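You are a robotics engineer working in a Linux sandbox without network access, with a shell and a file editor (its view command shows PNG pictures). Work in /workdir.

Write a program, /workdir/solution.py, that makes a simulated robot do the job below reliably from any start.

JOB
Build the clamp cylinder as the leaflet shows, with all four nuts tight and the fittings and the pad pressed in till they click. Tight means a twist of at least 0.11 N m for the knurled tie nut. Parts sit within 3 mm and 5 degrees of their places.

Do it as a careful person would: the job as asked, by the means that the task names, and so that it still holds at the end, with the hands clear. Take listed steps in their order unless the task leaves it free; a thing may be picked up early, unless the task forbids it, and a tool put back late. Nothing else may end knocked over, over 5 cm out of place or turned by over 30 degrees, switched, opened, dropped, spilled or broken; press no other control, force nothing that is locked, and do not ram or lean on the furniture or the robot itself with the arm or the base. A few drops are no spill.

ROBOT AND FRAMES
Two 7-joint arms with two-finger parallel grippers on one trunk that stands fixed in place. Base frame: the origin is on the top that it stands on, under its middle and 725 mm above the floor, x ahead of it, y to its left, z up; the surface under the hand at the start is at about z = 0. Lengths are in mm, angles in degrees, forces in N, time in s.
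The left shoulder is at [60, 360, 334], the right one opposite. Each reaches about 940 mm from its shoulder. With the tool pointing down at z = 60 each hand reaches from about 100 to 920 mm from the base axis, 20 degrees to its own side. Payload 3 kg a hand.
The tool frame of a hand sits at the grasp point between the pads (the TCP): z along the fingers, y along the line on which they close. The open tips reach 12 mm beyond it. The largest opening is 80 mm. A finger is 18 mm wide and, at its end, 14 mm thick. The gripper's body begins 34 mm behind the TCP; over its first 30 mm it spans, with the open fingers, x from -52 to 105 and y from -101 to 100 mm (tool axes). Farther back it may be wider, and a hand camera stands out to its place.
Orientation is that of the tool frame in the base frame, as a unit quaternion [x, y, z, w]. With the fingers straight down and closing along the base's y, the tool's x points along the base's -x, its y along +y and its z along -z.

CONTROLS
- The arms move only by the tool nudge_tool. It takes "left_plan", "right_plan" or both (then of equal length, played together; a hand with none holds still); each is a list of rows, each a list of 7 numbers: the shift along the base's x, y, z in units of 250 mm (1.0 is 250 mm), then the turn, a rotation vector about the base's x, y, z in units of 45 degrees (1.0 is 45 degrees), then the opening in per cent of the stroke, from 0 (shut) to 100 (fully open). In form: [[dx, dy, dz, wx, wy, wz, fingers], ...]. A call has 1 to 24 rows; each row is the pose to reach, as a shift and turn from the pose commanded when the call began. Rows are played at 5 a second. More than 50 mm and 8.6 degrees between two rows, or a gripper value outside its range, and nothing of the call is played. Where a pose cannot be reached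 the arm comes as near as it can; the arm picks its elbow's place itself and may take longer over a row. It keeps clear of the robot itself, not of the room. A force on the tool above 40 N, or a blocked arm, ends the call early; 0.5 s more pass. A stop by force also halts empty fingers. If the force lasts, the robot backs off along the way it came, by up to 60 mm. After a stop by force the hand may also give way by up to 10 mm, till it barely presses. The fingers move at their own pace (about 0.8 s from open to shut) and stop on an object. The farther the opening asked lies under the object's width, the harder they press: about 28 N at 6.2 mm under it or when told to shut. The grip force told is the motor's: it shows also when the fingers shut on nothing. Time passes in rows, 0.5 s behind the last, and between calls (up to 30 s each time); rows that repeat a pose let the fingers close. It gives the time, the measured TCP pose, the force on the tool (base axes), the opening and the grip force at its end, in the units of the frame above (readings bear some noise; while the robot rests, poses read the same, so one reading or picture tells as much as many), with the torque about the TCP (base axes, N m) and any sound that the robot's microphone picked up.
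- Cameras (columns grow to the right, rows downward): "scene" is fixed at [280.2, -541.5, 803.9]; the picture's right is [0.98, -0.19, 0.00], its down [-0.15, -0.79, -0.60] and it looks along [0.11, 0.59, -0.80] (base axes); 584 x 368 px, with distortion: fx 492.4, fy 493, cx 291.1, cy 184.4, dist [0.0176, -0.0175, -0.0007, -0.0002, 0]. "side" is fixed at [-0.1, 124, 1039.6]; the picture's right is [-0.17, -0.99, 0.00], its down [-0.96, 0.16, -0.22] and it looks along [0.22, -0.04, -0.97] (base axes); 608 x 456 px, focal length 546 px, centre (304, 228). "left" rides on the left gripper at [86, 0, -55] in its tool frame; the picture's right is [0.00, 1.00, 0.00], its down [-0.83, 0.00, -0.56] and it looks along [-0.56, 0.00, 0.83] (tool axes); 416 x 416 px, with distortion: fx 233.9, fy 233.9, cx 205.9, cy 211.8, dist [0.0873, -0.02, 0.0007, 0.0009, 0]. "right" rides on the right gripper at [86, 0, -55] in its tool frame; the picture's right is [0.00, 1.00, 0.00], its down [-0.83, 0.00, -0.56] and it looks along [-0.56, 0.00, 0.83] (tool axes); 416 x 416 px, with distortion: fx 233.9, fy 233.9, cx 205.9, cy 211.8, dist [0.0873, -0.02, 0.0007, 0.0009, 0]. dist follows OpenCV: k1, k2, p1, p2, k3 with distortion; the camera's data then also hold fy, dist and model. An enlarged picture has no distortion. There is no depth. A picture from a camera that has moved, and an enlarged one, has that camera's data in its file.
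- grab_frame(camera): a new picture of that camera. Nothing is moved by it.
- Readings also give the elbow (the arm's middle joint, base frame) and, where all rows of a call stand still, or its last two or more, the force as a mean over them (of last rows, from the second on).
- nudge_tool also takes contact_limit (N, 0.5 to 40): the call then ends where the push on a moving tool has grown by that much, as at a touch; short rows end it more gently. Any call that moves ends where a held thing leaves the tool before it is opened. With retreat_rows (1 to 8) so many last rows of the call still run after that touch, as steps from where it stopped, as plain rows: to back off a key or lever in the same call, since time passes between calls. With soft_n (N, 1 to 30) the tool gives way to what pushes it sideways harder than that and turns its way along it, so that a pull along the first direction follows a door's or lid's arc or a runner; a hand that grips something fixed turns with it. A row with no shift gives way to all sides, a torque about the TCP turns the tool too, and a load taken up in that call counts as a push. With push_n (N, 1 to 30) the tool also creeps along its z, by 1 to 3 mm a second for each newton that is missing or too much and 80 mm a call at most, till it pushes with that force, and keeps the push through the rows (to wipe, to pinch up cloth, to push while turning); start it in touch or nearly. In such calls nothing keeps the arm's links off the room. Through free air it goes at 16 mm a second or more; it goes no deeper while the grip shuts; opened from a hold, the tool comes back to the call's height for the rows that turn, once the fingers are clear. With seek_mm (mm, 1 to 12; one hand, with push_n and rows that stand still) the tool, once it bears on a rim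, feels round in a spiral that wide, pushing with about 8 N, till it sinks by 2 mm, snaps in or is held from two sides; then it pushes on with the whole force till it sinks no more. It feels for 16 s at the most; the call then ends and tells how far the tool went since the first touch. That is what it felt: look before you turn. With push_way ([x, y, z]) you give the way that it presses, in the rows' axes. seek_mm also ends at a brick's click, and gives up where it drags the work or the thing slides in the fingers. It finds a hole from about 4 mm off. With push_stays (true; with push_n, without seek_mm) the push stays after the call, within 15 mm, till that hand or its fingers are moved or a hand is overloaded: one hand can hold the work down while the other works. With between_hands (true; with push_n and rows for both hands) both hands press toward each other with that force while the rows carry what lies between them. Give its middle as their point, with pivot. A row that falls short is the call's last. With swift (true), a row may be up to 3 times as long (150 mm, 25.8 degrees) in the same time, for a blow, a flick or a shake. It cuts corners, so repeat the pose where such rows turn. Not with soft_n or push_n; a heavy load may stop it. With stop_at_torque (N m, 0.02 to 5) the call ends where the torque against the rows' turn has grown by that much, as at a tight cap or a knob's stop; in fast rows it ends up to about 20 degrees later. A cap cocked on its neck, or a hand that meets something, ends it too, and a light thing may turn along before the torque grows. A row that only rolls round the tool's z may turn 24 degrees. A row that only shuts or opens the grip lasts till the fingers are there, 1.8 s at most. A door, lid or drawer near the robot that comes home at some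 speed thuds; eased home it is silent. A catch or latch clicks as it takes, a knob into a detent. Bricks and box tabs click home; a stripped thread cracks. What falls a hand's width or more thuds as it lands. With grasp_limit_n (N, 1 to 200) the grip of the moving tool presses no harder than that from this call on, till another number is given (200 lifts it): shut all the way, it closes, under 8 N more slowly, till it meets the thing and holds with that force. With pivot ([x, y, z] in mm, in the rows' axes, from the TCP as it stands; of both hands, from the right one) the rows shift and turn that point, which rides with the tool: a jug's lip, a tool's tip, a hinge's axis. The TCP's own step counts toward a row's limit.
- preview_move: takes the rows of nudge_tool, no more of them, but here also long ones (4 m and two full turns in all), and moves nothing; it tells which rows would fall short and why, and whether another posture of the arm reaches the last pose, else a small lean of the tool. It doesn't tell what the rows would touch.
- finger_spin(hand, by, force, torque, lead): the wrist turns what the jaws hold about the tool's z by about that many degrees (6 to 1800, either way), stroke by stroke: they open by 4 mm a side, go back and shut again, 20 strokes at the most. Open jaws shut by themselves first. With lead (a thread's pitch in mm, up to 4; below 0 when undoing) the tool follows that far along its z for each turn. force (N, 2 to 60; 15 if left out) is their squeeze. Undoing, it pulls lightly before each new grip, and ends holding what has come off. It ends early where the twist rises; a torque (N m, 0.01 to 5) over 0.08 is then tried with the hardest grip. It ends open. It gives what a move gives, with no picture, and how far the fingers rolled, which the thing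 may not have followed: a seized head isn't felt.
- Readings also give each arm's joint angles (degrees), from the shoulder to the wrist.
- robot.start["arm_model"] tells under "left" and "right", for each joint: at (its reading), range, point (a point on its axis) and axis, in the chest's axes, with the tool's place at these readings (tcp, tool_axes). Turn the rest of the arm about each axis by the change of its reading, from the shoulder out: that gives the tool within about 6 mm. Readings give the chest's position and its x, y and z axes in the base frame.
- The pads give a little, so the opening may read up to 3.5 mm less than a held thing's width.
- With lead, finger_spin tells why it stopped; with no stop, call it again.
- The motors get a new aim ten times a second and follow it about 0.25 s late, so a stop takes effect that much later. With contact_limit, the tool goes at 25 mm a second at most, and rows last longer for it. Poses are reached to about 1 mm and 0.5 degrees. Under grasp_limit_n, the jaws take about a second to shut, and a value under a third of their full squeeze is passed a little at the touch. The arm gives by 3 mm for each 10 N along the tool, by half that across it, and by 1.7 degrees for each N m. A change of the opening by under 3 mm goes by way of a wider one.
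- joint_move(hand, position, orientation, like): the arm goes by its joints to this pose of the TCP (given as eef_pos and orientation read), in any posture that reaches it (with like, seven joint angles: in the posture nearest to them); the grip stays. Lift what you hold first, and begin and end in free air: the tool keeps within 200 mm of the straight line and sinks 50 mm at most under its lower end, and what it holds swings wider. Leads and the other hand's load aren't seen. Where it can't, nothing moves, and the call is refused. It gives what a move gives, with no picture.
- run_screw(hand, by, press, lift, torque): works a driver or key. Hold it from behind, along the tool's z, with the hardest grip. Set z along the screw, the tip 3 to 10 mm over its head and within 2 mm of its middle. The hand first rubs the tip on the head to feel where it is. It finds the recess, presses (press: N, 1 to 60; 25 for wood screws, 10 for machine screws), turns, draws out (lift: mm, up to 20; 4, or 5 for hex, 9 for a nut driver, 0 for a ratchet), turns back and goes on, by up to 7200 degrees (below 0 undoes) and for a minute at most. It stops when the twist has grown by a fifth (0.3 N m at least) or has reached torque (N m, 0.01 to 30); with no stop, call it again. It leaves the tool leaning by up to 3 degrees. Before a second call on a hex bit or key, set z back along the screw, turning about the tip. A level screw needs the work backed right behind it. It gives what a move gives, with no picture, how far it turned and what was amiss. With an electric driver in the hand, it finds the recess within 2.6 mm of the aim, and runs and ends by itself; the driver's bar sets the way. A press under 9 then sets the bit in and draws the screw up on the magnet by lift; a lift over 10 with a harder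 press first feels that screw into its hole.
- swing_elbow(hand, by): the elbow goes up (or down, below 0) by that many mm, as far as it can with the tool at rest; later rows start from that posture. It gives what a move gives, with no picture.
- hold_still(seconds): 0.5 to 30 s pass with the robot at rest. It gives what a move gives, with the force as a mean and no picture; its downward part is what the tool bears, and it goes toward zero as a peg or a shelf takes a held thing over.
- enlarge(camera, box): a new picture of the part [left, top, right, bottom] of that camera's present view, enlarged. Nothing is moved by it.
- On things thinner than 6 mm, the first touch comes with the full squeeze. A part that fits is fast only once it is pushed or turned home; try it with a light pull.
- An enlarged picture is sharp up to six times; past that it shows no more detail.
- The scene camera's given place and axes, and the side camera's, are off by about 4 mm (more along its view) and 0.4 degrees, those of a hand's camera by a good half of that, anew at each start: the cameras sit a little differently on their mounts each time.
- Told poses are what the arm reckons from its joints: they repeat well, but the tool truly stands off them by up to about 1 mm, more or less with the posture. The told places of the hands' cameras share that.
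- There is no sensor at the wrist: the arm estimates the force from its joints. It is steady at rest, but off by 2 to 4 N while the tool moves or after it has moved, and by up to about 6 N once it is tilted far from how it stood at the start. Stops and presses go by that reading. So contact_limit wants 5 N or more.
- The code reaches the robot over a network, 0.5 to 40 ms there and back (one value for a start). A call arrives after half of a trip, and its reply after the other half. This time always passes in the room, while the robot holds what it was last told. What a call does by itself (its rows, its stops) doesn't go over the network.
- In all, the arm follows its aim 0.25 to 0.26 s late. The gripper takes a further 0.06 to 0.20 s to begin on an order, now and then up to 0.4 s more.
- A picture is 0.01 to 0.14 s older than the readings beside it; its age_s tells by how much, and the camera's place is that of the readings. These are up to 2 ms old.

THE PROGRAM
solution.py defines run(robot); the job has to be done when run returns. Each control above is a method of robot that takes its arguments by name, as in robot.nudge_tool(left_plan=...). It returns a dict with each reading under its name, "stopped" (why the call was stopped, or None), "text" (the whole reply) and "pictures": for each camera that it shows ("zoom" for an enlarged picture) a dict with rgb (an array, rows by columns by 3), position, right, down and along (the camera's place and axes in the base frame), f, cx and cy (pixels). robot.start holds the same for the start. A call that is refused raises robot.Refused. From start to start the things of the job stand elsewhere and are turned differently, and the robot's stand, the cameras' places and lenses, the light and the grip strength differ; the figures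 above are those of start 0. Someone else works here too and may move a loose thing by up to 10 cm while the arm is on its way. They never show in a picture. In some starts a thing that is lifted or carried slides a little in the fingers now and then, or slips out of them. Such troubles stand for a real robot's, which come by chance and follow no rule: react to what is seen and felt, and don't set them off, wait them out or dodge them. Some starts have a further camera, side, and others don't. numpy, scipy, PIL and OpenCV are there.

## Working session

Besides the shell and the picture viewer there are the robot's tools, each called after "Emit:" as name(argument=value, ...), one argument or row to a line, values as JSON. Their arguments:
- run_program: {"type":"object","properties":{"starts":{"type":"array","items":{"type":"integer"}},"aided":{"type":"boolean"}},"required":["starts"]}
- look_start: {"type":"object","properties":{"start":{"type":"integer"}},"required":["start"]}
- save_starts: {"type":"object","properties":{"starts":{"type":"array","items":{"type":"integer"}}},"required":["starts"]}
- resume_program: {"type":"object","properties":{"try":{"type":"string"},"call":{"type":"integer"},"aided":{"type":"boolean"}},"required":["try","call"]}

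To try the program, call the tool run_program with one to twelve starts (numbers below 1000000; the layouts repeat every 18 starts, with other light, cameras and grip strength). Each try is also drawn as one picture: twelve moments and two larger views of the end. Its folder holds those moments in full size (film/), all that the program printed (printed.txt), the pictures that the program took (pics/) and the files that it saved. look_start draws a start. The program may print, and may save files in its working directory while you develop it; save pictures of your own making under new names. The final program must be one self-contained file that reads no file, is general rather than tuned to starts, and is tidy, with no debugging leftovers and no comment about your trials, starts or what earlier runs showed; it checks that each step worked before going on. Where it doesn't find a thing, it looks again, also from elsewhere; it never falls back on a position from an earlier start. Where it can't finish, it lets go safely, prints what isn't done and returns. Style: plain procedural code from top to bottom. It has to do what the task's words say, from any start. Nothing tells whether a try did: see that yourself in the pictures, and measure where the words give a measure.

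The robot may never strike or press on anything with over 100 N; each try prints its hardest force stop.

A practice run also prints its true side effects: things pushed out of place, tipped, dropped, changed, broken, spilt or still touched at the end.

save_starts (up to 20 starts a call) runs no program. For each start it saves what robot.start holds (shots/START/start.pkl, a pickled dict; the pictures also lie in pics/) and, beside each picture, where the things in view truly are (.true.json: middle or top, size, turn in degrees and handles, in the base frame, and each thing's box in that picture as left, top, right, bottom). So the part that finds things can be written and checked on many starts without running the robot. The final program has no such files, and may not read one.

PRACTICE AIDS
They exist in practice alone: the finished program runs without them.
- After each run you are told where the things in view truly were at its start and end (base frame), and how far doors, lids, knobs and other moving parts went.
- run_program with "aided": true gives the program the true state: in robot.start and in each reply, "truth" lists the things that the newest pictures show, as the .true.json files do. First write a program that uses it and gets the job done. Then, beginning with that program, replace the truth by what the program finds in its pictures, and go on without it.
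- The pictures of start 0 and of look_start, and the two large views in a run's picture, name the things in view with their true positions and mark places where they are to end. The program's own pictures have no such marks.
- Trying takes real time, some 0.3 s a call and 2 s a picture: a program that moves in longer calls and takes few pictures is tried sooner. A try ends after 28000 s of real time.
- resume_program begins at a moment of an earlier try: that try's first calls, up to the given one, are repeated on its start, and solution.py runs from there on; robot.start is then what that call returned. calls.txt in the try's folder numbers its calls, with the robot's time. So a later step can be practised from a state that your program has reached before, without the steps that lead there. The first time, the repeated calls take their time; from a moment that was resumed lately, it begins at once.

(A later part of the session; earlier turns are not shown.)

```bash
cd /workdir && cat src/50_moving.py src/60_grasping.py
```

```text
# ---------------------------------------------------------------- keeping clear

AMPLE = 30.0


def hand_shape(opening):
    return finger_shape(opening) + HAND_BODY


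def other_hand(hand):
    return HANDS[hand == "left"]


def gaps(shape, poses, others):
    """For each pose of a shape, how far it keeps from other shapes, up to AMPLE."""
    poses = np.asarray(poses)
    points = rim_points(shape, 9) @ poses[:, :3, :3].transpose(0, 2, 1) + poses[:, None, :3, 3]
    low, high = points.min(axis=1) - AMPLE, points.max(axis=1) + AMPLE
    nearest = np.full(len(poses), AMPLE)
    for other, at in others:
        box = apply(at, corners(other))
        near = ((low < box.max(axis=0)) & (high > box.min(axis=0))).all(axis=1) & (nearest > -3)
        if near.any():
            nearest[near] = np.minimum(nearest[near], distance_to(other, at, points[near]).min(axis=1))
            theirs = apply(at, rim_points(other, max(6, np.ptp(box, axis=0).max() / 25)))
            local = (theirs - poses[near, None, :3, 3]) @ poses[near, :3, :3]
            nearest[near] = np.minimum(nearest[near], distance_to(shape, shift(), local).min(axis=1))
    return nearest


def lowest(shape, poses):
    """For each pose of a shape, its height over the table."""
    poses = np.asarray(poses)
    return (poses[:, 2, :3] @ rim_points(shape, 3).T).min(axis=1) + poses[:, 2, 3]


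def arm_balls(arm, postures):
    """Middles and radii of balls that cover an arm; the first three are at its shoulder."""
    _, points, axes = arm_at(arm, np.asarray(postures))
    shoulder, elbow, wrist = points[:, 1], points[:, 3], points[:, 5]
    inward = -np.sign(arm["point"][0, 1]) * axes[:, 5]
    middles = [shoulder - 70 * axes[:, 1], shoulder + 70 * axes[:, 1], (shoulder + elbow) / 2, elbow,
               (elbow + wrist) / 2 + 35 * inward, wrist, wrist + 78 * inward]
    return np.stack(middles, axis=1), np.array([62, 62, 75, 100, 80, 60, 56])


def arm_obstacles(cell, hand, posture):
    """An arm and its hand as shapes that the other must keep clear of."""
    arm = cell["arm"][hand]
    middles, radii = arm_balls(arm, [posture])
    links = [([cylinder(radius, -radius, radius, "paper")], shift(*middle)) for middle, radius in zip(middles[0], radii)]
    return links + [(hand_shape(OPEN), arm_at(arm, posture[None])[0][0])]


def guarded_zones(cell):
    """The room round its post and its arms' bases that the robot does not let a hand into."""
    return [(POST_GUARD, shift())] + [(BASE_GUARD, shift(*arm["point"][0, :2])) for arm in cell["arm"].values()]


def room_for_arm(cell, hand, postures, others):
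    middles, radii = arm_balls(cell["arm"][hand], postures)
    return np.min([(distance_to(shape, at, middles) - radii)[:, 3:].min(axis=1) for shape, at in others], axis=0)


# ---------------------------------------------------------------- travelling

CRUISING_HEIGHTS = (70, 120, 160, 200, 250, 310, 370, 430)
ARRIVED = 7.0
PARKED = np.array([35.0, -34, -66, 136, -34, 64, 5])


def at_height(pose, height):
    return shift(z=max(0.0, height - pose[2, 3])) @ pose


def straight(start, end, pace):
    """Poses from start, left out, to end."""
    step = step_between(start, end)
    count = int(np.ceil(max(length(step[:3]) / pace, length(step[3:]) / 7.5) - 0.02))
    return [displaced(start, step * (i + 1) / count) for i in range(count)]


def beeline(arm, start, end):
    """Poses on a straight way from start to end, or None if the arm cannot follow it."""
    poses = straight(start, end, 42)
    postures, spare = postures_for(arm, [start] + poses)
    smooth = abs(np.diff(postures, axis=0)).max(initial=0) < 25
    return poses if smooth and spare.min() >= min(spare[0], 1) else None


def sweep(arm, start, end):
    """Poses from start to end along which all joints turn evenly, or None if either is out of reach."""
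    (first, last), spare = postures_for(arm, [start, end])
    for count in range(1, 90) if spare[0] > -20 and spare[1] > 0 else ():
        share = np.linspace(0, 1, count + 1)
        poses = arm_at(arm, first + share[:, None] * (last - first))[0]
        poses[:, 2, 3] = start[2, 3] + share * (end[2, 3] - start[2, 3])
        steps = np.array([step_between(*pair) for pair in zip(poses, poses[1:])])
        if length(steps[:, :3]).max() < 42 and length(steps[:, 3:]).max() < 8:
            return [*poses[1:-1], end]
    return None


def ways(arm, start, goal, heights):
    """Ways that the arm can take: up, across and down, the low and direct ones first."""
    midway = shift(370, 100 * np.sign(arm["point"][0, 1])) @ pointing_down()
    for detour, height, across in itertools.product((0, 1, 2), heights, (beeline, sweep)):
        stops = [at_height(pose, height if detour < 2 else 0) for pose in (start, goal)]
        stops[1:1] = [at_height(midway, height)] * (detour > 0)
        legs = [across(arm, *pair) for pair in zip(stops, stops[1:])]
        if all(leg is not None for leg in legs):
            yield straight(start, stops[0], 25) + sum(legs, []) + straight(stops[-1], goal, 30)


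def route(cell, hand, goal):
    """The first way to a goal that leaves the hand and its load enough room, else the roomiest free one, else None."""
    start, held = tool_pose(cell, hand), cell["held"][hand]
    others = surroundings(cell) + arm_obstacles(cell, other_hand(hand), joints(cell, other_hand(hand)))
    shape = hand_shape(max(cell["opening"][hand], width(cell, hand)))

    def room(poses):
        free = np.minimum(gaps(shape, poses, others + guarded_zones(cell)), lowest(shape, poses))
        if held:
            free = np.minimum(free, gaps(SHAPES[held["kind"]], np.asarray(poses) @ held["pose"], others))
        postures, spare = postures_for(cell["arm"][hand], poses)
        return np.minimum(free, np.where(spare > -20, room_for_arm(cell, hand, postures, others[1:]), -1))

    def wanted(poses):
        """Less room will do near the ends of the way."""
        steps = np.array([[step_between(end, pose) for end in (start, goal)] for pose in poses])
        return np.minimum((at_ends - 1 + 0.15 * length(steps[..., [0, 1, 3, 4, 5]])).min(axis=1), 20)

    at_ends = np.minimum(room([start, goal]), 6)
    unseen = max([0] + [corners(shape_of(cell, kind))[:, 2].max() for kind in SHAPES if is_missing(cell, kind)])
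    heights = [height for height in CRUISING_HEIGHTS if height > unseen + 30 + (height_of(held["kind"]) if held else 0)]
    best, least_lack = None, 15
    for poses in ways(cell["arm"][hand], start, goal, heights):
        samples = poses + [displaced(a, step_between(a, b) / 2) for a, b in zip([start] + poses, poses)]
        free = room(samples)
        lack = (wanted(samples) - free).max()
        if lack < least_lack - 1 and free.min() > min(at_ends.min() - 1, 3):
            best, least_lack = poses, lack
        if least_lack < 1:
            break
    return best


def follow(cell, hand, poses):
    """Plays poses as rows; False if the robot was stopped."""
    while poses:
        start = tool_pose(cell, hand)
        poses = straight(start, poses[0], 44)[:-1] + poses
        if play(cell, hand, [step_between(start, pose) for pose in poses[:24]])["stopped"]:
            return False
        poses = poses[24:]
    return True


def is_at(cell, hand, pose, within=3.0):
    step = step_between(tool_pose(cell, hand), pose)
    return length(step[:3]) < within and length(step[3:]) < within / 2


def straighten_arm(cell, hand, goal, posture=None):
    """Brings the arm to a pose nearby in a posture, by default that with the elbow upright, if it is in another."""
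    posture = postures_for(cell["arm"][hand], [goal])[0][0] if posture is None else posture
    if not is_at(cell, hand, goal, ARRIVED) or abs(joints(cell, hand) - posture).max() > 25:
        try:
            call(cell, "joint_move", hand=hand, position=goal[:3, 3].tolist(), like=posture.tolist(),
                 orientation=Rotation.from_matrix(goal[:3, :3]).as_quat().tolist())
        except Setback:
            elbows = arm_at(cell["arm"][hand], np.array([joints(cell, hand), posture]))[1][:, 3, 2]
            if elbows[1] > elbows[0] + 5:
                call(cell, "swing_elbow", hand=hand, by=float(elbows[1] - elbows[0]))


def travel(cell, hand, goal, posture=None):
    """Takes a hand to a pose in free air."""
    if is_at(cell, hand, goal, ARRIVED):
        return
    if is_parked(cell, hand):
        straighten_arm(cell, hand, tool_pose(cell, hand))
    poses = route(cell, hand, goal)
    if poses and not follow(cell, hand, poses):
        raise Setback("the hand was stopped on its way")
    if poses and is_at(cell, hand, goal, 80):
        straighten_arm(cell, hand, goal, posture)
    if not is_at(cell, hand, goal, ARRIVED):
        cell["unreached"].append((hand, goal))
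        raise Setback("the hand has no way to its goal")


def move_to(cell, hand, goal, pace=20.0, **options):
    """A short straight move."""
    return nudge(cell, hand, step_between(tool_pose(cell, hand), goal), pace, **options)


def come_down(cell, hand, goal):
    """Moves over a goal nearby, then straight down to it."""
    start = tool_pose(cell, hand)
    above = at_height(goal, start[2, 3])
    if not follow(cell, hand, straight(start, above, 20) + straight(above, goal, 15)):
        raise Setback("the hand was stopped on its way down")


def parking_pose(cell, hand):
    return arm_at(cell["arm"][hand], PARKED[None])[0][0]


def is_parked(cell, hand):
    return is_at(cell, hand, parking_pose(cell, hand), ARRIVED)


def take_over(cell, hand):
    """Gets the other arm out of this hand's way, with the narrow side of its shoulder toward the table."""
    travel(cell, other_hand(hand), parking_pose(cell, other_hand(hand)), PARKED)


# ---------------------------------------------------------------- choosing a grasp

GRIPS = {  # height of the fingertips over the part's bottom, its width there, the hardest squeeze
    "foot": (101, 65.1, 200), "gasket": (0.4, 49.0, 3), "barrel": (46, 45.8, 200), "piston": (81, 11.6, 200),
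    "buffer ring": (2, 27.9, 10), "head": (7, 58.0, 200), "bush": (13.5, 24.8, 200), "nut": (2.5, 15.4, 200),
    "red fitting": (14, 14.9, 200), "blue fitting": (14, 14.9, 200), "pad": (5, 25.9, 200),
}
FINGER_ROOM = 12.0


def grasp(kind, tilt, aside=0.0):
    """The tool's pose in a part's frame, tilted from the part's axis and set aside from it toward the wrist."""
    slant = np.radians(tilt)
    height = GRIPS[kind][0] + 4 + 3 * abs(np.cos(slant)) + 5 * abs(np.sin(slant))
    if abs(tilt) > 100:
        height = height_of(kind) - 15
    return shift(np.sign(tilt) * aside, 0, height) @ pointing_down(0, tilt) @ shift(z=-5)


def span(kind, hold):
    """How wide a part is between the fingers in a grasp."""
    return height_of(kind) if abs(hold[2, 1]) > 0.7 else GRIPS[kind][1]


def grasps(kind, pose):
    """Grasps that may suit a part as it rests, each with what speaks against it, the best first."""
    (depth, thickness, _), height = GRIPS[kind], height_of(kind)
    if lean(pose) < 45 or lean(pose) > 135 and kind in RINGS:
        holds = [(grasp(kind, tilt), abs(tilt) / 5 + 2 * (tilt < 0)) for tilt in (0, 12, -12, 24, -21, -28, 33, 42, 48, 56)]
        holds += [(shift(z=rise) @ grasp(kind, tilt, aside), 16 + 2 * aside)
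                  for tilt, rise in ((-30.5, 0), (51.5, 2.5)) for aside in (1.5, 4, 8)
                  if depth + rise + aside * np.tan(np.radians(abs(tilt))) < height - 5]
        if kind == "gasket" and pose[2, 3] > 6:
            holds = [(shift(z=rise) @ hold, cost + extra) for hold, cost in holds for rise, extra in ((-3, 0), (0.6, 30))]
    elif lean(pose) < 135:
        aside = 12 if kind == "head" else max(0, 13 - thickness / 2)
        rises = {"piston": (-50, -35), "barrel": (-16, 0)}.get(kind, (0, 0.42 * (height - depth)))
        holds = [(shift(z=rise) @ grasp(kind, tilt, aside * (abs(tilt) != 90)), abs(tilt) / 20 + extra)
                 for tilt in (-26, -41, -44, -51, -70, 70, -90, 90, 110, 131) for rise, extra in zip(rises, (0, 6))]
        if kind != "head" and height + FINGER_ROOM < OPEN:
            holds += [(shift(max(0, 14 - thickness / 2), aside, height / 2) @ turn(y=-90) @ turn(z=spin), 25 + abs(aside))
                      for aside in (0, 5, -5) for spin in (90, -90)]
    else:
        holds = [(grasp(kind, -131, 12 if kind == "head" else 5), 0), (grasp(kind, 180), 0)]
    sites = [(shift(), 0)]
    if kind == "head":
        sites = [(shift(x, y) @ turn(z=90 * (y != 0) + flip), abs(x) / 4 + abs(y) / 1.5)
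                 for x, y in ((0, 0), (16, 0), (-16, 0), (0, 23), (0, -23)) for flip in (0, 180)]
    if kind == "foot":
        sites = [(turn(z=spin), 0) for spin in (45, 135, 225, 315)]
    holds = [(site @ hold, cost + extra) for hold, cost in holds for site, extra in sites]
    return sorted(((hold, cost) for hold, cost in holds
                   if gaps(hand_shape(span(kind, hold) + FINGER_ROOM), [hold], [(SHAPES[kind], shift())])[0] > 1),
                  key=lambda pair: pair[1])


def alike(kind, pose):
    """The poses that a part's symmetry makes equal to this one, as far as they keep its y axis level."""
    if not SHAPES[kind][0]["round"]:
        return [pose]
    level = np.degrees(np.arctan2(pose[2, 1], pose[2, 0]))
    spins = range(0, 360, 10) if abs(pose[2, 2]) > 0.7 else (level, level + 180)
    flips = [shift(), shift(z=height_of(kind)) @ turn(y=180)] if kind in RINGS else [shift()]
    return [pose @ turn(z=spin) @ flip for spin in spins for flip in flips]


def awkwardness(cell, hands, tools, opening, others, margin, rise=80):
    """For each hand: what speaks against each tool pose, endless where it will not do, and the postures.

    The hand has to keep margin from other things, there and on its way up by rise.
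    """
    tools, shape = np.array(tools), hand_shape(opening)
    raised = shift(z=rise) @ tools
    fit = (tools[:, 2, 2] < -0.4) & (lowest(shape, tools) > 1)
    tightness, result = np.zeros(len(tools)), {}
    for height in np.linspace(0, rise, 4 if rise else 1):
        if fit.any():
            free = gaps(shape, shift(z=height) @ tools[fit], others)
            tightness[fit] += (30 if height else 50) * (1 / np.maximum(free, 1) - 1 / AMPLE)
            fit[fit] = free > margin
    for hand in hands:
        cost, postures = np.full(len(tools), np.inf), np.zeros((len(tools), 7))
        if fit.any():
            parked, both = arm_obstacles(cell, other_hand(hand), PARKED), np.vstack([tools[fit], raised[fit]])
            angles, spare = postures_for(cell["arm"][hand], both)
            room = np.minimum(room_for_arm(cell, hand, angles, others[1:] + parked), gaps(shape, both, parked))
            leeway, from_post = gaps(shape, both, guarded_zones(cell)), room_for_arm(cell, hand, angles, others[:1])
            strain = 50 / np.maximum(spare, 3) + 100 / np.maximum(room, 8) + np.maximum(abs(angles[:, 4]) - 50, 0) / 8
            strain += 4 * np.maximum(12 - leeway, 0) + 0.4 * np.maximum(35 - from_post, 0)
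            strain[(spare < 3) | (room < 8) | (leeway < -4) | (from_post < -25)] = np.inf
            cost[fit] = strain.reshape(2, -1).max(axis=0) + tightness[fit]
            postures[fit] = angles[:fit.sum()]
        for failed in (pose for whose, pose in cell["unreached"] if whose == hand):
            steps = np.array([step_between(failed, tool) for tool in tools])
            cost[(length(steps[:, :2]) < 25) & (length(steps[:, 3:]) < 25)] += 50
        result[hand] = cost, postures
    return result


def neighbours(cell, thing):
    """What the hand has to keep clear of at a thing. It may come nearer to what the thing lies on."""
    level = lowest(SHAPES[thing["kind"]], [thing["pose"]])[0] + 1
    return [([moved([solid], [0, 0, -2.0 * (pose[2, 3] + solid["middle"][2] + solid["half"][2] < level)])[0]
              for solid in shape], pose) for shape, pose in surroundings(cell, thing)]


def can_be_gripped(cell, kind, pose, others, margin):
    poses = np.array(alike(kind, pose))
    return any(cost.min() < 55 for hold, _ in grasps(kind, pose) for cost, _ in
               awkwardness(cell, HANDS, poses @ hold, span(kind, hold) + FINGER_ROOM, others, margin).values())


def plan_transfer(cell, thing, goals):
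    """The best hand and grasp to take a thing to one of the goal poses, or None."""
    kind, others = thing["kind"], neighbours(cell, thing)
    starts, goals = np.array(alike(kind, thing["pose"])), np.array(goals)
    best = {"cost": np.inf}
    for hold, cost in grasps(kind, thing["pose"]):
        if cost + 5 > best["cost"]:
            break
        opening = span(kind, hold) + FINGER_ROOM
        picks = awkwardness(cell, HANDS, starts @ hold, opening, others, 2.5)
        hands = [hand for hand in HANDS if cost + picks[hand][0].min() < best["cost"]]
        places = awkwardness(cell, hands, goals @ hold, opening, others, 1.0) if hands else {}
        for hand in hands:
            (pick, first), (place, second) = picks[hand], places[hand]
            when_shut = gaps(finger_shape(span(kind, hold))[:2], starts @ hold, others)
            pick = pick + np.where(when_shut > 1, 12 / np.maximum(when_shut, 1), np.inf)
            total = (pick + abs(first - joints(cell, hand)).max(axis=1) / 80)[:, None] + place
            total += cost + 3 * is_parked(cell, hand) + abs(first[:, None] - second).max(axis=2) / 80
            i, j = np.unravel_index(total.argmin(), total.shape)
            if total[i, j] < best["cost"]:
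                best = {"cost": total[i, j], "hand": hand, "hold": hold, "start": starts[i], "goal": goals[j]}
    return best if "hand" in best else None


def best_goal(cell, hand, goals):
    """Of several poses for the part in a hand, the index of the one that is easiest to reach, or None."""
    held = cell["held"][hand]
    tools = [pose @ inverse(held["pose"]) for pose in goals]
    opening = span(held["kind"], inverse(held["pose"])) + FINGER_ROOM
    cost, postures = awkwardness(cell, [hand], tools, opening, surroundings(cell), 0.3)[hand]
    cost += abs(postures - joints(cell, hand)).max(axis=1) / 80
    return cost.argmin() if np.isfinite(cost).any() else None


def free_places(cell, thing, resting):
    """Poses for setting a thing down where there is much room and both hands reach."""
    spots = np.array([(x, y, 10.0) for x in range(220, 461, 30) for y in range(-210, 211, 30)])
    room = np.min([distance_to(shape, pose, spots) for shape, pose in surroundings(cell, thing)], axis=0)
    merit = np.minimum(room, 110) - 0.15 * abs(spots[:, 1])
    return [shift(*spots[i, :2]) @ turn(z=yaw) @ resting for i in np.argsort(-merit)[:3] for yaw in range(0, 360, 20)]
```

```bash
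cd /workdir && cat src/62_searching.py src/65_taking.py
```

```text
# ---------------------------------------------------------------- searching

LOOKOUTS = [("left", 470, 300, 390, 0, 34), ("right", 470, -200, 390, 0, 34), ("right", 560, -20, 380, 0, 12),
            ("right", 330, -30, 260, 0, 25), ("left", 370, 470, 330, 0, 25), ("right", 520, -330, 330, -30, 5),
            ("left", 330, 170, 260, -40, 10), ("right", 380, -150, 240, 60, 5)]


def look_over(cell, spot):
    """Takes the better placed hand to where its camera looks down on a spot, and returns that hand."""
    angles = np.array(list(itertools.product(range(0, 360, 15), (18, 0, -20))))
    tools = [shift(*spot[:2]) @ pointing_down(*pair) @ shift(*-apply(CAMERA, [0, 0, 280])) for pair in angles]
    choices = []
    for hand, (cost, postures) in awkwardness(cell, HANDS, tools, OPEN, surroundings(cell), 10, 0).items():
        cost += abs(postures - joints(cell, hand)).max(axis=1) / 20 + 10 * is_parked(cell, hand) - angles[:, 1]
        choices.append((cost.min() + 100 * bool(cell["held"][hand]), hand, cost.argmin()))
    cost, hand, index = min(choices)
    if np.isinf(cost):
        raise Setback("no hand can look there")
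    take_over(cell, hand)
    travel(cell, hand, tools[index])
    return hand


def go_to_lookout(cell, lookout):
    hand, x, y, z, yaw, tilt = lookout
    if length(tool_pose(cell, other_hand(hand))[:2, 3] - [x, y]) < 450 or cell["built"]:
        take_over(cell, hand)
    travel(cell, hand, shift(x, y, z) @ pointing_down(yaw, tilt))
    return hand


def search(cell, found, wanted=None):
    """Looks where the wanted kind was last seen, over the whole table and all round the foot, till found() holds."""
    stations = [(look_over, cell["last seen"][wanted])] if wanted in cell["last seen"] else []
    stations += [(go_to_lookout, lookout) for lookout in LOOKOUTS]
    stations += [(look_over, spot) for foot in things_of(cell, "foot")
                 for spot in apply(foot["pose"], [(0, 90, 0), (120, 0, 0), (0, -90, 0), (-120, 0, 0)])]
    for go, station in stations:
        if found():
            return True
        try:
            scan(cell, go(cell, station), wanted=wanted)
        except Setback:
            continue
    return found()


def find(cell, kind):
    """The best seen thing of a kind. If one of that kind is missing, it is searched for first."""
    def found():
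        return sum(thing["support"] > CLEARLY_SEEN for thing in things_of(cell, kind)) >= loose_count(cell, kind)

    if is_missing(cell, kind):
        search(cell, found, kind)
    if not things_of(cell, kind):
        raise NotDone(f"the {kind} is nowhere to be seen")
    return things_of(cell, kind)[0]


# ---------------------------------------------------------------- taking and putting down

SLANTS = (0, 6, 12, 90, 101)  # from these a part settles upright or on its side when it is let go


def look_at_part(cell, hand, kind, pose, margin=6):
    return look_at(cell, hand, apply(pose, corners(SHAPES[kind])), margin)


def open_fingers(cell, hand, opening):
    cell["held"][hand] = None
    set_fingers(cell, hand, opening, grasp_limit_n=200)


def busy_hand(cell):
    return next((hand for hand in HANDS if cell["held"][hand]), None)


def has_slipped(cell, hand):
    return width(cell, hand) < cell["held"][hand]["width"] - 6


def check_grip(cell, hand):
    """Looks at the held part and takes note of how far it has sunk or tipped between the pads since the first look."""
    held, tool = cell["held"][hand], tool_pose(cell, hand)
    if has_slipped(cell, hand):
        raise Setback("the part has slipped out of the fingers")
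    shape, before = SHAPES[held["kind"]], held.get("seems", held["pose"])
    view = look_at_part(cell, hand, held["kind"], tool @ held["pose"], 9)
    view, fingers = dict(view, camera=cell["mount"][hand]), [(view["hand"][0][0], shift())]
    sinking, level = np.array([-tool[2, :3] * [1, 0, 1], np.zeros(3)]), tool[:2, :3]
    freedom = np.zeros((6, 6))
    freedom[:3, 0], freedom[:3, 1:3] = 2 * sinking[0], 0.6 * level.T
    freedom[:, 3] = step_between(before, turn(y=3) @ before)
    if "seems" not in held:
        held["seems"], held["support"] = fit_shape(view, shape, before, 2.5, freedom, fingers, level)
        return
    seems, borne_out = fit_shape(view, shape, before, 0, freedom, fingers)
    if borne_out < 0.85 * held["support"]:
        fits = [fit_shape(view, shape, turn(y=tilt) @ before, 10, freedom, fingers, sinking) for tilt in range(-18, 19, 6)]
        seems = max(fits + [(seems, borne_out + 0.08)], key=lambda fit: fit[1])[0]
    slide, edges = seems @ inverse(before), outline(shape, before, eye_of(view), fingers)
    pixels, across = edge_pixels(view, edges)
    change = abs(((project(view, apply(slide, edges[:, :3])) - pixels) * across).sum(axis=1))
    if change.sum() > 0.45 * len(change) * pixels_per_mm(view, before[:3, 3]):
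        held.update(pose=slide @ held["pose"], seems=seems)


def close_in(cell, thing, plan):
    """Brings open fingers round a part, looking at it on the way; returns the part's pose."""
    hand, hold, pose, kind = plan["hand"], plan["hold"], plan["start"], thing["kind"]
    take_over(cell, hand)
    cell["opening"][hand] = span(kind, hold) + FINGER_ROOM
    travel(cell, hand, shift(z=80) @ pose @ hold)
    scan(cell, hand, pose[:3, 3])
    if all(other is not thing for other in cell["things"]):
        raise Setback("the part is no longer where it was seen")
    shape, others, views = SHAPES[kind], neighbours(cell, thing), []
    over = apply(pose, corners(shape))[:, 2].max() + 8 - lowest(finger_shape(0), [pose @ hold])[0]
    for height, reach in ((over, 12), (0, 5)):
        view = look_at_part(cell, hand, kind, pose, reach)
        pose, borne_out = fit_shape(view, shape, pose, reach, (20, 20, 0, 0, 0, 5), view["hand"] + others)
        views.append(view)
        pose = thing["pose"] = fit_in_views(views, shape, pose, (3, 3, 0, 0, 0, 3), others)
        if height:
            check_heading(cell, hand, thing)
        if borne_out < (0.85 * WELL_SEEN if has_its_colour(view, kind, pose) else 0.65):
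            cell["mistaken"].append((kind, plan["start"][:3, 3]))
            forget(cell, thing)
            scan(cell, hand, pose[:3, 3], kind)
            raise Setback("the part is no longer where it was seen")
        if not np.allclose(pose, thing["pose"]):
            raise Setback("the part lies the other way round")
        if shape[0]["round"] and abs(pose[2, 2]) > 0.7:
            pose[:3, :3] = plan["start"][:3, :3]
        if gaps(hand_shape(cell["opening"][hand]), [pose @ hold], others)[0] < 0.5:
            raise Setback("something is in the hand's way")
        if height:
            come_down(cell, hand, shift(z=height) @ pose @ hold)
        else:
            move_to(cell, hand, pose @ hold, 5, contact_limit=8)
        if not is_at(cell, hand, shift(z=height) @ pose @ hold, ARRIVED if height else 3):
            cell["unreached"].append((hand, pose @ hold))
            raise Setback("the fingers do not get to the part")
    return pose


def take_hold(cell, thing, plan):
    hand, kind = plan["hand"], thing["kind"]
    pose = close_in(cell, thing, plan)
    set_fingers(cell, hand, 0, 2, grasp_limit_n=GRIPS[kind][2])
    forget(cell, thing)
    if not -4 < width(cell, hand) - span(kind, plan["hold"]) < 1.2:
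        cell["unreached"].append((hand, pose @ plan["hold"]))
        open_fingers(cell, hand, span(kind, plan["hold"]) + FINGER_ROOM)
        raise Setback("the fingers did not close on the part")
    gripped = inverse(tool_pose(cell, hand)) @ pose
    gripped[1, 3] -= apply(gripped, [0, 0, height_of(kind) / 2])[1]
    cell["held"][hand] = {"kind": kind, "pose": gripped, "width": width(cell, hand), "tries": 0}
    cell["things"] = [other for other in cell["things"] if loose_count(cell, other["kind"])]


def pick_up(cell, thing, plan):
    take_hold(cell, thing, plan)
    check_grip(cell, plan["hand"])
    if nudge(cell, plan["hand"], [0, 0, 30], 10)["stopped"]:
        raise Setback("the part did not come up with the hand")


def leave_on_table(cell, hand):
    """Lets the held part go and looks how it has come to rest."""
    held = cell["held"][hand]
    spot = cell["last seen"][held["kind"]] = (tool_pose(cell, hand) @ held["pose"])[:3, 3]
    open_fingers(cell, hand, held["width"] + FINGER_ROOM)
    nudge(cell, hand, [0, 0, 70], 12)
    scan(cell, hand, spot)


def put_down(cell, hand, goal):
    """Sets the held part on the table at a pose."""
    held = cell["held"][hand]
    travel(cell, hand, shift(z=25) @ goal @ inverse(held["pose"]))
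    check_grip(cell, hand)
    tool = shift(z=0.3 - lowest(SHAPES[held["kind"]], [goal])[0]) @ goal @ inverse(held["pose"])
    move_to(cell, hand, shift(z=8 + max(0, 2 - lowest(hand_shape(OPEN), [tool])[0])) @ tool, 6)
    nudge(cell, hand, [0, 0, -8.3], 2, contact_limit=6)
    leave_on_table(cell, hand)


def give_back(cell, hand):
    """Sets the held part down at a free place, as near to upright as its grasp allows."""
    for drop, slant in itertools.product((4, 16), SLANTS + (180,)):
        places = free_places(cell, None, shift(z=drop) @ on_table(cell["held"][hand]["kind"], slant))
        index = best_goal(cell, hand, places)
        if index is not None:
            put_down(cell, hand, places[index])
            return
    raise Setback("there is no place to set the part down")


def can_be_stood_up(cell, thing, poses):
    """For each pose of a part on its side, whether a hand gets at it from its top end."""
    kind, others = thing["kind"], surroundings(cell, thing)
    tools = [shift(*pose[:2, 3], 25) @ pointing_down(heading(pose), 48) for pose in poses]
    costs = awkwardness(cell, HANDS, tools, GRIPS[kind][1] + FINGER_ROOM, others, 10)
    return np.min([cost for cost, _ in costs.values()], axis=0) < 45


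def make_handy(cell, thing):
    """Takes a part that cannot go straight to its seat to a free place, if possible a quarter turn nearer to upright."""
    now = lean(thing["pose"])
    for slant in [slant for slant in SLANTS if now - 135 < slant < now - 45] + [round(now)]:
        places = free_places(cell, thing, on_table(thing["kind"], slant))
        if 45 < slant < 135:
            places = list(itertools.compress(places, can_be_stood_up(cell, thing, places))) or places
        plan = plan_transfer(cell, thing, places)
        if plan:
            pick_up(cell, thing, plan)
            put_down(cell, plan["hand"], plan["goal"])
            return
    forget(cell, thing)
    raise Setback("no hand can take the part where it lies")
```

```bash
cd /workdir && cat src/70_assembly.py
```

```text
# ---------------------------------------------------------------- the leaflet's steps

def leaflet_step(kind, at, entry, guide, slack, let_go=None, clicks=False):
    """A part and its seat on the foot.

    It first meets its guide at the height entry. Within slack of its seat nothing is left on which it could catch.
    """
    return {"kind": kind, "at": np.array(at, float), "entry": entry, "guide": guide, "slack": slack,
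            "let go": let_go or at[2], "clicks": clicks}


STACK = [leaflet_step("gasket", (0, 0, 30), 119, "foot", 3, let_go=95),
         leaflet_step("barrel", (0, 0, 34), 119, "foot", 2.2),
         leaflet_step("piston", (0, 0, 40), 119, "barrel", 8),
         leaflet_step("buffer ring", (0, 0, 56), 140, "piston", 3, let_go=115),
         leaflet_step("head", (0, 0, 90), 140, "foot", 1.8),
         leaflet_step("bush", (0, 0, 98), 140, "piston", 5)]
NUTS = [leaflet_step("nut", (*rod, 116), 119, "foot", 1.1) for rod in TIE_RODS]
CLICKED = [leaflet_step("red fitting", (-PORT, 0, 20), 30, "foot", 6, clicks=True),
           leaflet_step("blue fitting", (PORT, 0, 100), 110, "head", 6, clicks=True),
           leaflet_step("pad", (0, 0, 130), 140, "piston", 6, clicks=True)]
STEPS = STACK + NUTS + CLICKED
HEAD_TOP = 110.0
DOWN = [0, 0, -1]


def locate_foot(cell, hand, views, reach):
    """Adds a picture of the foot to views and brings the foot's pose up to date."""
    foot, shape, freedom = find(cell, "foot"), shape_of(cell, "foot"), (20, 20, 1, 0, 0, 20)
    view = look_at(cell, hand, apply(foot["pose"], corners(shape)), reach)
    covers = view["hand"] + view["load"]
    fits = [fit_shape(view, shape, foot["pose"], reach, freedom, covers)]
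    if fits[0][1] < CLEARLY_SEEN:
        guesses = search_pose(view, shape, [foot["pose"] @ turn(z=yaw) for yaw in range(-8, 9, 2)], reach, covers)
        fits.append(fit_shape(view, shape, guesses[0][0], 2, freedom, covers))
    pose, borne_out = max(fits, key=lambda fit: fit[1])
    if borne_out < 0.8 * WELL_SEEN:
        forget(cell, foot)
        scan(cell, hand, pose[:3, 3])
        raise Setback("the foot is no longer where it was seen")
    views.append(view)
    foot["pose"] = fit_in_views(views, shape, pose, (3, 3, 2, 0, 0, 2))
    return foot["pose"]


def hides_foot(cell, hand, tool):
    """Whether, at a tool pose, the held part hides most of the foot from the hand's camera."""
    held, eye = cell["held"][hand], eye_of(whole_view(cell, hand, tool))
    edges = outline(shape_of(cell, "foot"), find(cell, "foot")["pose"], eye)
    covers = [(finger_shape(held["width"]), tool), (SHAPES[held["kind"]], tool @ held["pose"])]
    return in_sight(edges[:, :3], eye, covers).mean() < 0.45


def line_up(cell, hand, step):
    """Holds the part just over its guide; returns the pose of its seat."""
    kind, held, views = step["kind"], cell["held"][hand], []
    seats = alike(kind, shift(*step["at"]))
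    foot = find(cell, "foot")["pose"]
    take_over(cell, hand)
    index = best_goal(cell, hand, [shift(z=step["let go"] - step["at"][2] + 1) @ foot @ pose for pose in seats])
    if index is None:
        raise Setback("the part cannot be set in with this grasp")
    seat, over = seats[index], step["entry"] - step["at"][2]
    vantages = [at_height(shift(z=over + 50) @ foot @ seat @ inverse(held["pose"]), 175)]
    if hides_foot(cell, hand, vantages[0]):
        beside = [vantages[0] @ shift(y=aside) for aside in (70, -70)]
        cost = awkwardness(cell, [hand], beside, held["width"], surroundings(cell), 15, 0)[hand][0]
        vantages = list(itertools.compress(beside, cost < 150)) or vantages
    for vantage in vantages:
        travel(cell, hand, vantage)
        foot = locate_foot(cell, hand, views, 15)
    check_grip(cell, hand)
    come_down(cell, hand, shift(z=over + 8) @ foot @ seat @ inverse(held["pose"]))
    if not hides_foot(cell, hand, tool_pose(cell, hand)):
        foot = locate_foot(cell, hand, views, 3)
    seat = foot @ seat
    for guide in cell["built"]:
        if guide["kind"] == step["guide"]:
            rest = [(SHAPES[part["kind"]], foot @ shift(*part["at"])) for part in cell["built"] if part is not guide]
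            meant = foot @ shift(*guide["at"])
            found = fit_in_views(views, SHAPES[guide["kind"]], meant, (0.7, 0.7, 0, 0, 0, 0.7),
                                 rest + [(SHAPES["foot"], foot)])
            seat[:3, 3] = apply(found @ inverse(meant), seat[:3, 3])
    move_to(cell, hand, shift(z=over + 5) @ seat @ inverse(held["pose"]), 5)
    return seat


def height_over(cell, hand, seat):
    return (tool_pose(cell, hand) @ cell["held"][hand]["pose"])[2, 3] - seat[2, 3]


def has_clicked(cell):
    return cell["heard"].rfind("snap") > cell["heard"].rfind("pop")


def lower(cell, hand, seat, height, slack):
    """Lowers the held part to a height over its seat. Where it catches, it is pushed, then felt into its way."""
    aim, stuck = (seat @ inverse(cell["held"][hand]["pose"]))[:2, 3], 0
    for _ in range(9):
        while not stuck and height_over(cell, hand, seat) > height + 1.0 and not has_clicked(cell):
            before = height_over(cell, hand, seat)
            step = [*aim - tool_pose(cell, hand)[:2, 3], -min(before - height + (height == 0), 70)]
            if nudge(cell, hand, step, 3, contact_limit=6)["stopped"] or height_over(cell, hand, seat) > before - 0.5:
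                break
        if has_slipped(cell, hand):
            raise Setback("the part has slipped out of the fingers")
        before = height_over(cell, hand, seat)
        if before < height + slack or has_clicked(cell):
            return
        feeling = ({}, {"seek_mm": 3}, {"seek_mm": 6})[stuck]
        found = play(cell, hand, [np.zeros(3)] * 3, push_n=9, push_way=DOWN, **feeling)["stopped"]
        if found and height_over(cell, hand, seat) < height + slack + 2:
            return
        aim = tool_pose(cell, hand)[:2, 3]
        stuck = 0 if height_over(cell, hand, seat) < before - 1.5 else stuck + 1
        if stuck > 2:
            break
    raise Setback("the part does not go in")


def press_home(cell, hand):
    for push, feeling in ((14, {}), (22, {"seek_mm": 3}), (30, {"seek_mm": 5})):
        if not has_clicked(cell):
            play(cell, hand, [np.zeros(3)] * 5, push_n=push, push_way=DOWN, **feeling)
    if not has_clicked(cell):
        raise Setback("the part does not click")


def free_fall(cell, hand, step, seat):
    """How far over its seat a part has to be let go, because the hand cannot follow it further."""
    heights = np.arange(step["let go"] - step["at"][2], -0.1, -1.0)
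    tools = [shift(z=height) @ seat @ inverse(cell["held"][hand]["pose"]) for height in heights]
    blocked = gaps(hand_shape(width(cell, hand) + 3), tools, surroundings(cell)) < 3.5
    return heights[blocked.argmax()] if blocked.any() else 0.0


def set_in(cell, hand, step):
    """Takes the held part to its seat and lets it go there."""
    seat = line_up(cell, hand, step)
    cell["heard"] = ""
    try:
        lower(cell, hand, seat, free_fall(cell, hand, step, seat), step["slack"])
        if step["clicks"]:
            press_home(cell, hand)
    except Setback:
        nudge(cell, hand, [0, 0, step["entry"] - step["at"][2] + 10 - height_over(cell, hand, seat)], 6)
        raise
    open_fingers(cell, hand, GRIPS[step["kind"]][1] + FINGER_ROOM)
    nudge(cell, hand, [0, 0, max(45, 170 - tool_pose(cell, hand)[2, 3])], 15)


def is_seated(cell, hand, step):
    """Whether a picture shows the part in its seat, from where the hand is or else from straight above."""
    for second_look in (False, True):
        try:
            if second_look:
                hand = look_over(cell, apply(find(cell, "foot")["pose"], step["at"]))
            seat = locate_foot(cell, hand, [], 8) @ shift(*step["at"])
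        except Setback:
            continue
        view = look_at_part(cell, hand, step["kind"], seat, 12)
        covers = view["hand"] + surroundings(cell)
        if fit_shape(view, SHAPES[step["kind"]], seat, 1, (1, 1, 0.3, 0, 0, 2), covers)[1] > 0.8 * WELL_SEEN:
            return True
    return False


def fetch(cell, step):
    """Takes up the part for a step, in a grasp that suits its seat."""
    for _ in range(4):
        foot, thing = find(cell, "foot"), find(cell, step["kind"])
        seats = alike(step["kind"], foot["pose"] @ shift(*step["at"][:2], step["let go"]))
        plan = lean(thing["pose"]) < 45 and plan_transfer(cell, thing, seats)
        if plan:
            pick_up(cell, thing, plan)
            return
        make_handy(cell, thing)
    raise Setback("no grasp suits both the part and its seat")


def add_part(cell, step):
    """Fetches a part, unless a hand still holds it, sets it in and looks whether it sits."""
    kind = step["kind"]
    if busy_hand(cell) and cell["held"][busy_hand(cell)]["tries"] >= 2:
        give_back(cell, busy_hand(cell))
    if not busy_hand(cell):
        fetch(cell, step)
    hand = busy_hand(cell)
    cell["held"][hand]["tries"] += 1
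    set_in(cell, hand, step)
    cell["built"].append(dict(step))
    if not is_seated(cell, hand, step):
        part = cell["built"].pop()
        if search(cell, lambda: not is_missing(cell, kind)):
            raise Setback("the part has not stayed in its seat")
        print(f"The {kind} was felt to go in, but could not be made out in its seat.")
        cell["built"].append(part)


# ---------------------------------------------------------------- the nuts

TIGHT, TWIST_NOISE = 0.11, 0.06
CLEAR_OF_NUT, LIGHT_ON_NUT = 20.0, 12.5


def rolled(axis, height, angle):
    """The tool's pose at a height over the head, turned anticlockwise from above by an angle."""
    return axis @ shift(z=-height) @ turn(z=-angle)


def plan_turning(cell, nut):
    """How to turn a nut: the hand, its pose at the nut's bottom in the middle of a stroke, and half a stroke."""
    foot = find(cell, "foot")["pose"]
    spot = apply(foot, [*nut["at"][:2], HEAD_TOP])
    outward = heading(foot) + np.degrees(np.arctan2(nut["at"][1], nut["at"][0]))
    angles, best = np.arange(-46, 47, 11.5), {"cost": np.inf}
    for slant, facing, hand in itertools.product((0, 3, -3, 6, -6), (180, 0), HANDS):
        away = spot[:2] - cell["arm"][hand]["point"][0, :2]
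        leaning = turn(*slant * np.array([away[1], -away[0]]) / length(away))
        axis = shift(*spot) @ shift(z=13) @ leaning @ shift(z=-13) @ pointing_down(outward + facing)
        fixed = 2 * abs(slant) + 4 * (facing == 0) + 3 * is_parked(cell, hand)
        if fixed + 4 > best["cost"]:
            continue
        stroke = [rolled(axis, 24, angle) for angle in angles]
        others = surroundings(cell, find(cell, "foot"))
        costs, postures = awkwardness(cell, [hand], stroke, CLEAR_OF_NUT, others, 4, 50)[hand]
        for i, j in itertools.combinations(range(len(angles)), 2):
            cost = fixed + costs[i:j + 1].max() + 16 * (8 / (j - i) - 1)
            if j - i > 2 and cost < best["cost"] and np.ptp(postures[i:j + 1, 6]) < 180:
                best = {"cost": cost, "hand": hand, "nut": nut, "half": (angles[j] - angles[i]) / 2, "idle twists": [],
                        "axis": rolled(axis, 0, (angles[i] + angles[j]) / 2), "bias": (angles[i] + angles[j]) / 2}
    return best if "hand" in best else None


def go_to_nut(cell, nut):
    """Brings open fingers round a nut; returns the plan for turning it."""
    plan = plan_turning(cell, nut)
    if plan is None:
        raise NotDone("no hand can turn a nut where the foot stands")
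    hand, views = plan["hand"], []
    take_over(cell, hand)
    cell["opening"][hand] = CLEAR_OF_NUT + 2
    on_foot = inverse(find(cell, "foot")["pose"]) @ plan["axis"]
    travel(cell, hand, rolled(plan["axis"], 74, 0))
    for height, reach in ((40, 15), (24, 3)):
        plan["axis"] = locate_foot(cell, hand, views, reach) @ on_foot
        move_to(cell, hand, rolled(plan["axis"], height, 0), 12)
    return plan


def centre_on_nut(cell, plan):
    """Shifts the plan's axis onto the nut, across the camera's view; returns the nut's gap to the head."""
    nut, across = plan["nut"], tool_pose(cell, plan["hand"])[:3, 1]
    pose = shift(*apply(plan["axis"], [0, 0, -13])) @ shift(z=nut["at"][2] - HEAD_TOP - 13)
    view = look_at_part(cell, plan["hand"], "nut", pose, 7)
    freedom = np.zeros((6, 6))
    freedom[:3, 0], freedom[2, 1] = 3 * across, 3
    found, borne_out = fit_shape(view, SHAPES["nut"], pose, 4, freedom, view["hand"], np.array([across, [0, 0, 1]]))
    if borne_out > 0.8 * WELL_SEEN:
        step = found[:3, 3] - pose[:3, 3]
        plan["axis"] = shift(*step[:2]) @ plan["axis"]
        nut["at"] = nut["at"] + [0, 0, step[2]]
    elif not has_its_colour(view, "nut", pose):
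        cell["built"].pop()
        raise Setback("the nut has come off its rod")
    return nut["at"][2] - HEAD_TOP


def roll_through(cell, plan, height, stops, pace=23.5):
    """Centres the hand on the plan's axis, then rolls it to each stop, a pair of an angle and an opening."""
    hand, now = plan["hand"], tool_pose(cell, plan["hand"])
    angle = step_between(plan["axis"], now)[5]
    rows = [row(step_between(now, rolled(plan["axis"], height, angle)), cell["opening"][hand])]
    for goal, opening in stops:
        for angle in np.linspace(angle, goal, int(abs(goal - angle) / pace) + 2)[1:]:
            rows.append(row(step_between(now, rolled(plan["axis"], height, angle)), opening))
    cell["opening"][hand] = stops[-1][1]
    if call(cell, "nudge_tool", **{hand + "_plan": rows})["stopped"]:
        raise Setback("the hand was stopped while it turned a nut")


def run_down(cell, plan):
    """Turns a nut with a light grip till it is down on the head, looking at it from either end of the stroke."""
    half, seen, turned = plan["half"], [], 0
    back, forth = [(half, CLEAR_OF_NUT)], [(-half, LIGHT_ON_NUT)]
    repeats = (22 // int(2 * half / 23.5 + 1) - 1) // 2
    roll_through(cell, plan, 23, back)
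    for count in range(30):
        seen.append(centre_on_nut(cell, plan))
        plan["idle twists"].append(twist(cell, plan["hand"]))
        if count > 3 and turned > 1.15 * 360 * seen[0] and seen[-1] < 2 and seen[-3] - seen[-1] < 0.6:
            return
        if count % 2:
            roll_through(cell, plan, 22.5, (back + forth) * repeats + back)
        else:
            roll_through(cell, plan, 22.5, (forth + back) * repeats + forth + [(-half, CLEAR_OF_NUT)])
        turned += (2 * repeats + 1) * half
    raise Setback("the nut does not go down")


def tighten(cell, plan):
    """Turns a nut with the hardest grip till three strokes running have met more than the asked twist."""
    hand, half, met = plan["hand"], min(plan["half"], 22), 0
    middle = np.clip(-plan["bias"], half - plan["half"], plan["half"] - half)
    new_grip = [(middle + half, CLEAR_OF_NUT), (middle + half, 0)]
    stroke_end = [(middle - half, 0), (middle - half, CLEAR_OF_NUT)]
    roll_through(cell, plan, 23, new_grip[:1])
    centre_on_nut(cell, plan)
    for count in range(20):
        roll_through(cell, plan, 17, stroke_end * (count > 0) + new_grip, 15)
        limit = np.mean(plan["idle twists"]) + TWIST_NOISE + TIGHT - twist(cell, hand)
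        stroke = move_to(cell, hand, rolled(plan["axis"], 17, middle - half), stop_at_torque=max(float(limit), 0.02))
        met = met + 1 if stroke["stopped"] else 0
        if met == 3:
            break
    else:
        print("A nut is down on the head and turned with the hardest grip, but its twist could not be felt.")
    roll_through(cell, plan, 17, stroke_end, 15)
    plan["nut"]["at"] = np.array([*plan["nut"]["at"][:2], HEAD_TOP])
    nudge(cell, hand, [0, 0, 45], 12)


# ---------------------------------------------------------------- the foot

def is_workable(cell, pose):
    """Whether the hands could do every step with the foot at a pose."""
    loose = [thing for thing in cell["things"] if thing["kind"] != "foot"]
    foot = {"kind": "foot", "pose": pose, "support": 1.0}
    early = dict(cell, things=loose + [foot], built=STACK)
    late = dict(early, things=[thing for thing in loose if thing["kind"] not in GRIPS] + [foot])
    nearby = [thing for thing in loose if thing["kind"] in GRIPS and length((thing["pose"] - pose)[:2, 3]) < 250]
    return (all(can_be_gripped(late, step["kind"], pose @ shift(*step["at"]), surroundings(late), 3) for step in CLICKED)
            and all(plan_turning(late, nut) for nut in NUTS)
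            and all(can_be_gripped(early, thing["kind"], thing["pose"], surroundings(early, thing), 3)
                    for thing in nearby))


def better_places(cell, foot):
    """Poses to which the foot can slide, first those that lie near and leave room round it and before its port."""
    poses = np.array([shift(x, y) @ turn(z=heading(foot["pose"]) + yaw) for x in range(200, 581, 20)
                      for y in range(-240, 341, 20) for yaw in range(-100, 101, 25)])
    fixed = surroundings(dict(cell, things=things_of(cell, "leaflet")))
    spots = poses[:, None, :3, 3] + np.array([[0, 0, 120], [-130, 0, 90]]) @ poses[:, :3, :3].transpose(0, 2, 1)
    room = np.min([distance_to(shape, at, spots) for shape, at in fixed], axis=0)
    steps = np.array([step_between(foot["pose"], pose) for pose in poses])
    merit = np.minimum(room - [220, 130], 0).sum(axis=1) - 0.4 * length(steps[:, :2]) - 0.4 * abs(steps[:, 5])
    chosen, plate, others = [foot["pose"]], SHAPES["foot"][:1], surroundings(cell, foot)
    for pose in poses[np.argsort(-merit)]:
        if all(length(step_between(other, pose)) > 35 for other in chosen) and gaps(plate, [pose], others)[0] > 15:
            if gaps(plate, straight(foot["pose"], pose, 12), others).min() > 6:
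                chosen.append(pose)
                yield pose


def plan_slide(cell, foot, goal):
    """A hand and grasp that can go with the foot all the way to a goal, or None."""
    plan = plan_transfer(cell, foot, [goal])
    if plan:
        hand, tools = plan["hand"], np.array([foot["pose"], *straight(foot["pose"], goal, 15)]) @ plan["hold"]
        cost, postures = awkwardness(cell, [hand], tools, OPEN, surroundings(cell, foot), 2.5, 0)[hand]
        if np.isfinite(cost).all() and abs(np.diff(postures, axis=0)).max() < 25:
            return plan
    return None


def slide_foot(cell, foot, plan):
    """The foot is too heavy to be carried safely, so the hand just takes its weight and slides it."""
    hand = plan["hand"]
    take_hold(cell, foot, plan)
    step = step_between(tool_pose(cell, hand), plan["goal"] @ inverse(cell["held"][hand]["pose"])) * [1, 1, 0, 0, 0, 1]
    nudge(cell, hand, [0, 0, 5], 2)
    stopped = play(cell, hand, [step * share for share in np.sin(np.linspace(0, np.pi / 2, 24)) ** 2])["stopped"]
    nudge(cell, hand, [0, 0, -5], 2)
    leave_on_table(cell, hand)
    if stopped:
        raise Setback("the foot did not slide all the way")


def place_foot(cell):
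    """Leaves the foot where it stands, unless it is too cramped there."""
    foot = find(cell, "foot")
    if not is_workable(cell, foot["pose"]):
        for pose in itertools.islice(better_places(cell, foot), 25):
            plan = is_workable(cell, pose) and plan_slide(cell, foot, pose)
            if plan:
                slide_foot(cell, foot, plan)
                return


# ---------------------------------------------------------------- the job

def get_ready(cell):
    """Lifts both hands over all that stands on the table, checks their cameras and finds the parts."""
    for hand in HANDS:
        nudge(cell, hand, [0, 0, 390 - tool_pose(cell, hand)[2, 3]], 45)
    lookouts = sorted(LOOKOUTS[:2], key=lambda lookout: abs(tool_pose(cell, lookout[0])[1, 3]))
    for hand, x, y, z, yaw, tilt in lookouts:
        travel(cell, hand, shift(x, y, z) @ pointing_down(yaw, tilt))
        calibrate_camera(cell, hand)
    search(cell, lambda: not any(is_missing(cell, kind) for kind in SHAPES))


def do_step(cell, number):
    if len(cell["built"]) == number:
        add_part(cell, STEPS[number])
    if STEPS[number]["kind"] == "nut":
        plan = go_to_nut(cell, cell["built"][number])
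        run_down(cell, plan)
        tighten(cell, plan)


def recover(cell):
    """Opens fingers that hold no part and lifts the hands clear."""
    for hand in HANDS:
        if cell["held"][hand] and has_slipped(cell, hand):
            kind, cell["held"][hand] = cell["held"][hand]["kind"], None
            cell["last seen"][kind] = (cell["last seen"][kind] + tool_pose(cell, hand)[:3, 3]) / 2
        if not cell["held"][hand] and cell["opening"][hand] < CLEAR_OF_NUT:
            open_fingers(cell, hand, max(width(cell, hand) + FINGER_ROOM, CLEAR_OF_NUT))
        height = tool_pose(cell, hand)[2, 3]
        if height < 165:
            nudge(cell, hand, [0, 0, max(45, 100 - height)], 15)


def keep_trying(cell, tries, action, *arguments):
    """Runs an action, and after a setback again from its beginning."""
    for tries_left in reversed(range(tries)):
        try:
            return action(cell, *arguments)
        except Setback as setback:
            recover(cell)
            if not tries_left:
                raise NotDone(str(setback)) from setback


def stand_back(cell):
    """Sets down what is still held and takes both hands away from the work."""
    hand = busy_hand(cell)
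    if hand:
        try:
            give_back(cell, hand)
        except Setback:
            for _ in range(5):
                if nudge(cell, hand, [0, 0, -90], 4, contact_limit=6)["stopped"]:
                    break
            open_fingers(cell, hand, OPEN)
    recover(cell)
    for hand in HANDS:
        take_over(cell, hand)


def run(robot):
    cell = {"robot": robot, "reading": robot.start, "heard": "", "lens": robot.start["pictures"],
            "arm": {hand: read_arm(robot.start, hand) for hand in HANDS},
            "mount": dict.fromkeys(HANDS, CAMERA), "opening": dict.fromkeys(HANDS, OPEN),
            "held": dict.fromkeys(HANDS), "table colour": {}, "things": [], "last seen": {}, "mistaken": [],
            "built": [], "unreached": []}
    number = 0
    try:
        keep_trying(cell, 3, get_ready)
        with contextlib.suppress(NotDone):
            keep_trying(cell, 4, place_foot)
        for number in range(len(STEPS)):
            keep_trying(cell, 25, do_step, number)
    except (NotDone, Setback) as trouble:
        print(f"Not done: {', '.join(step['kind'] for step in STEPS[number:])} ({trouble}).")
    try:
        stand_back(cell)
    except Setback as trouble:
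        print(f"The hands are not parked: {trouble}.")
```

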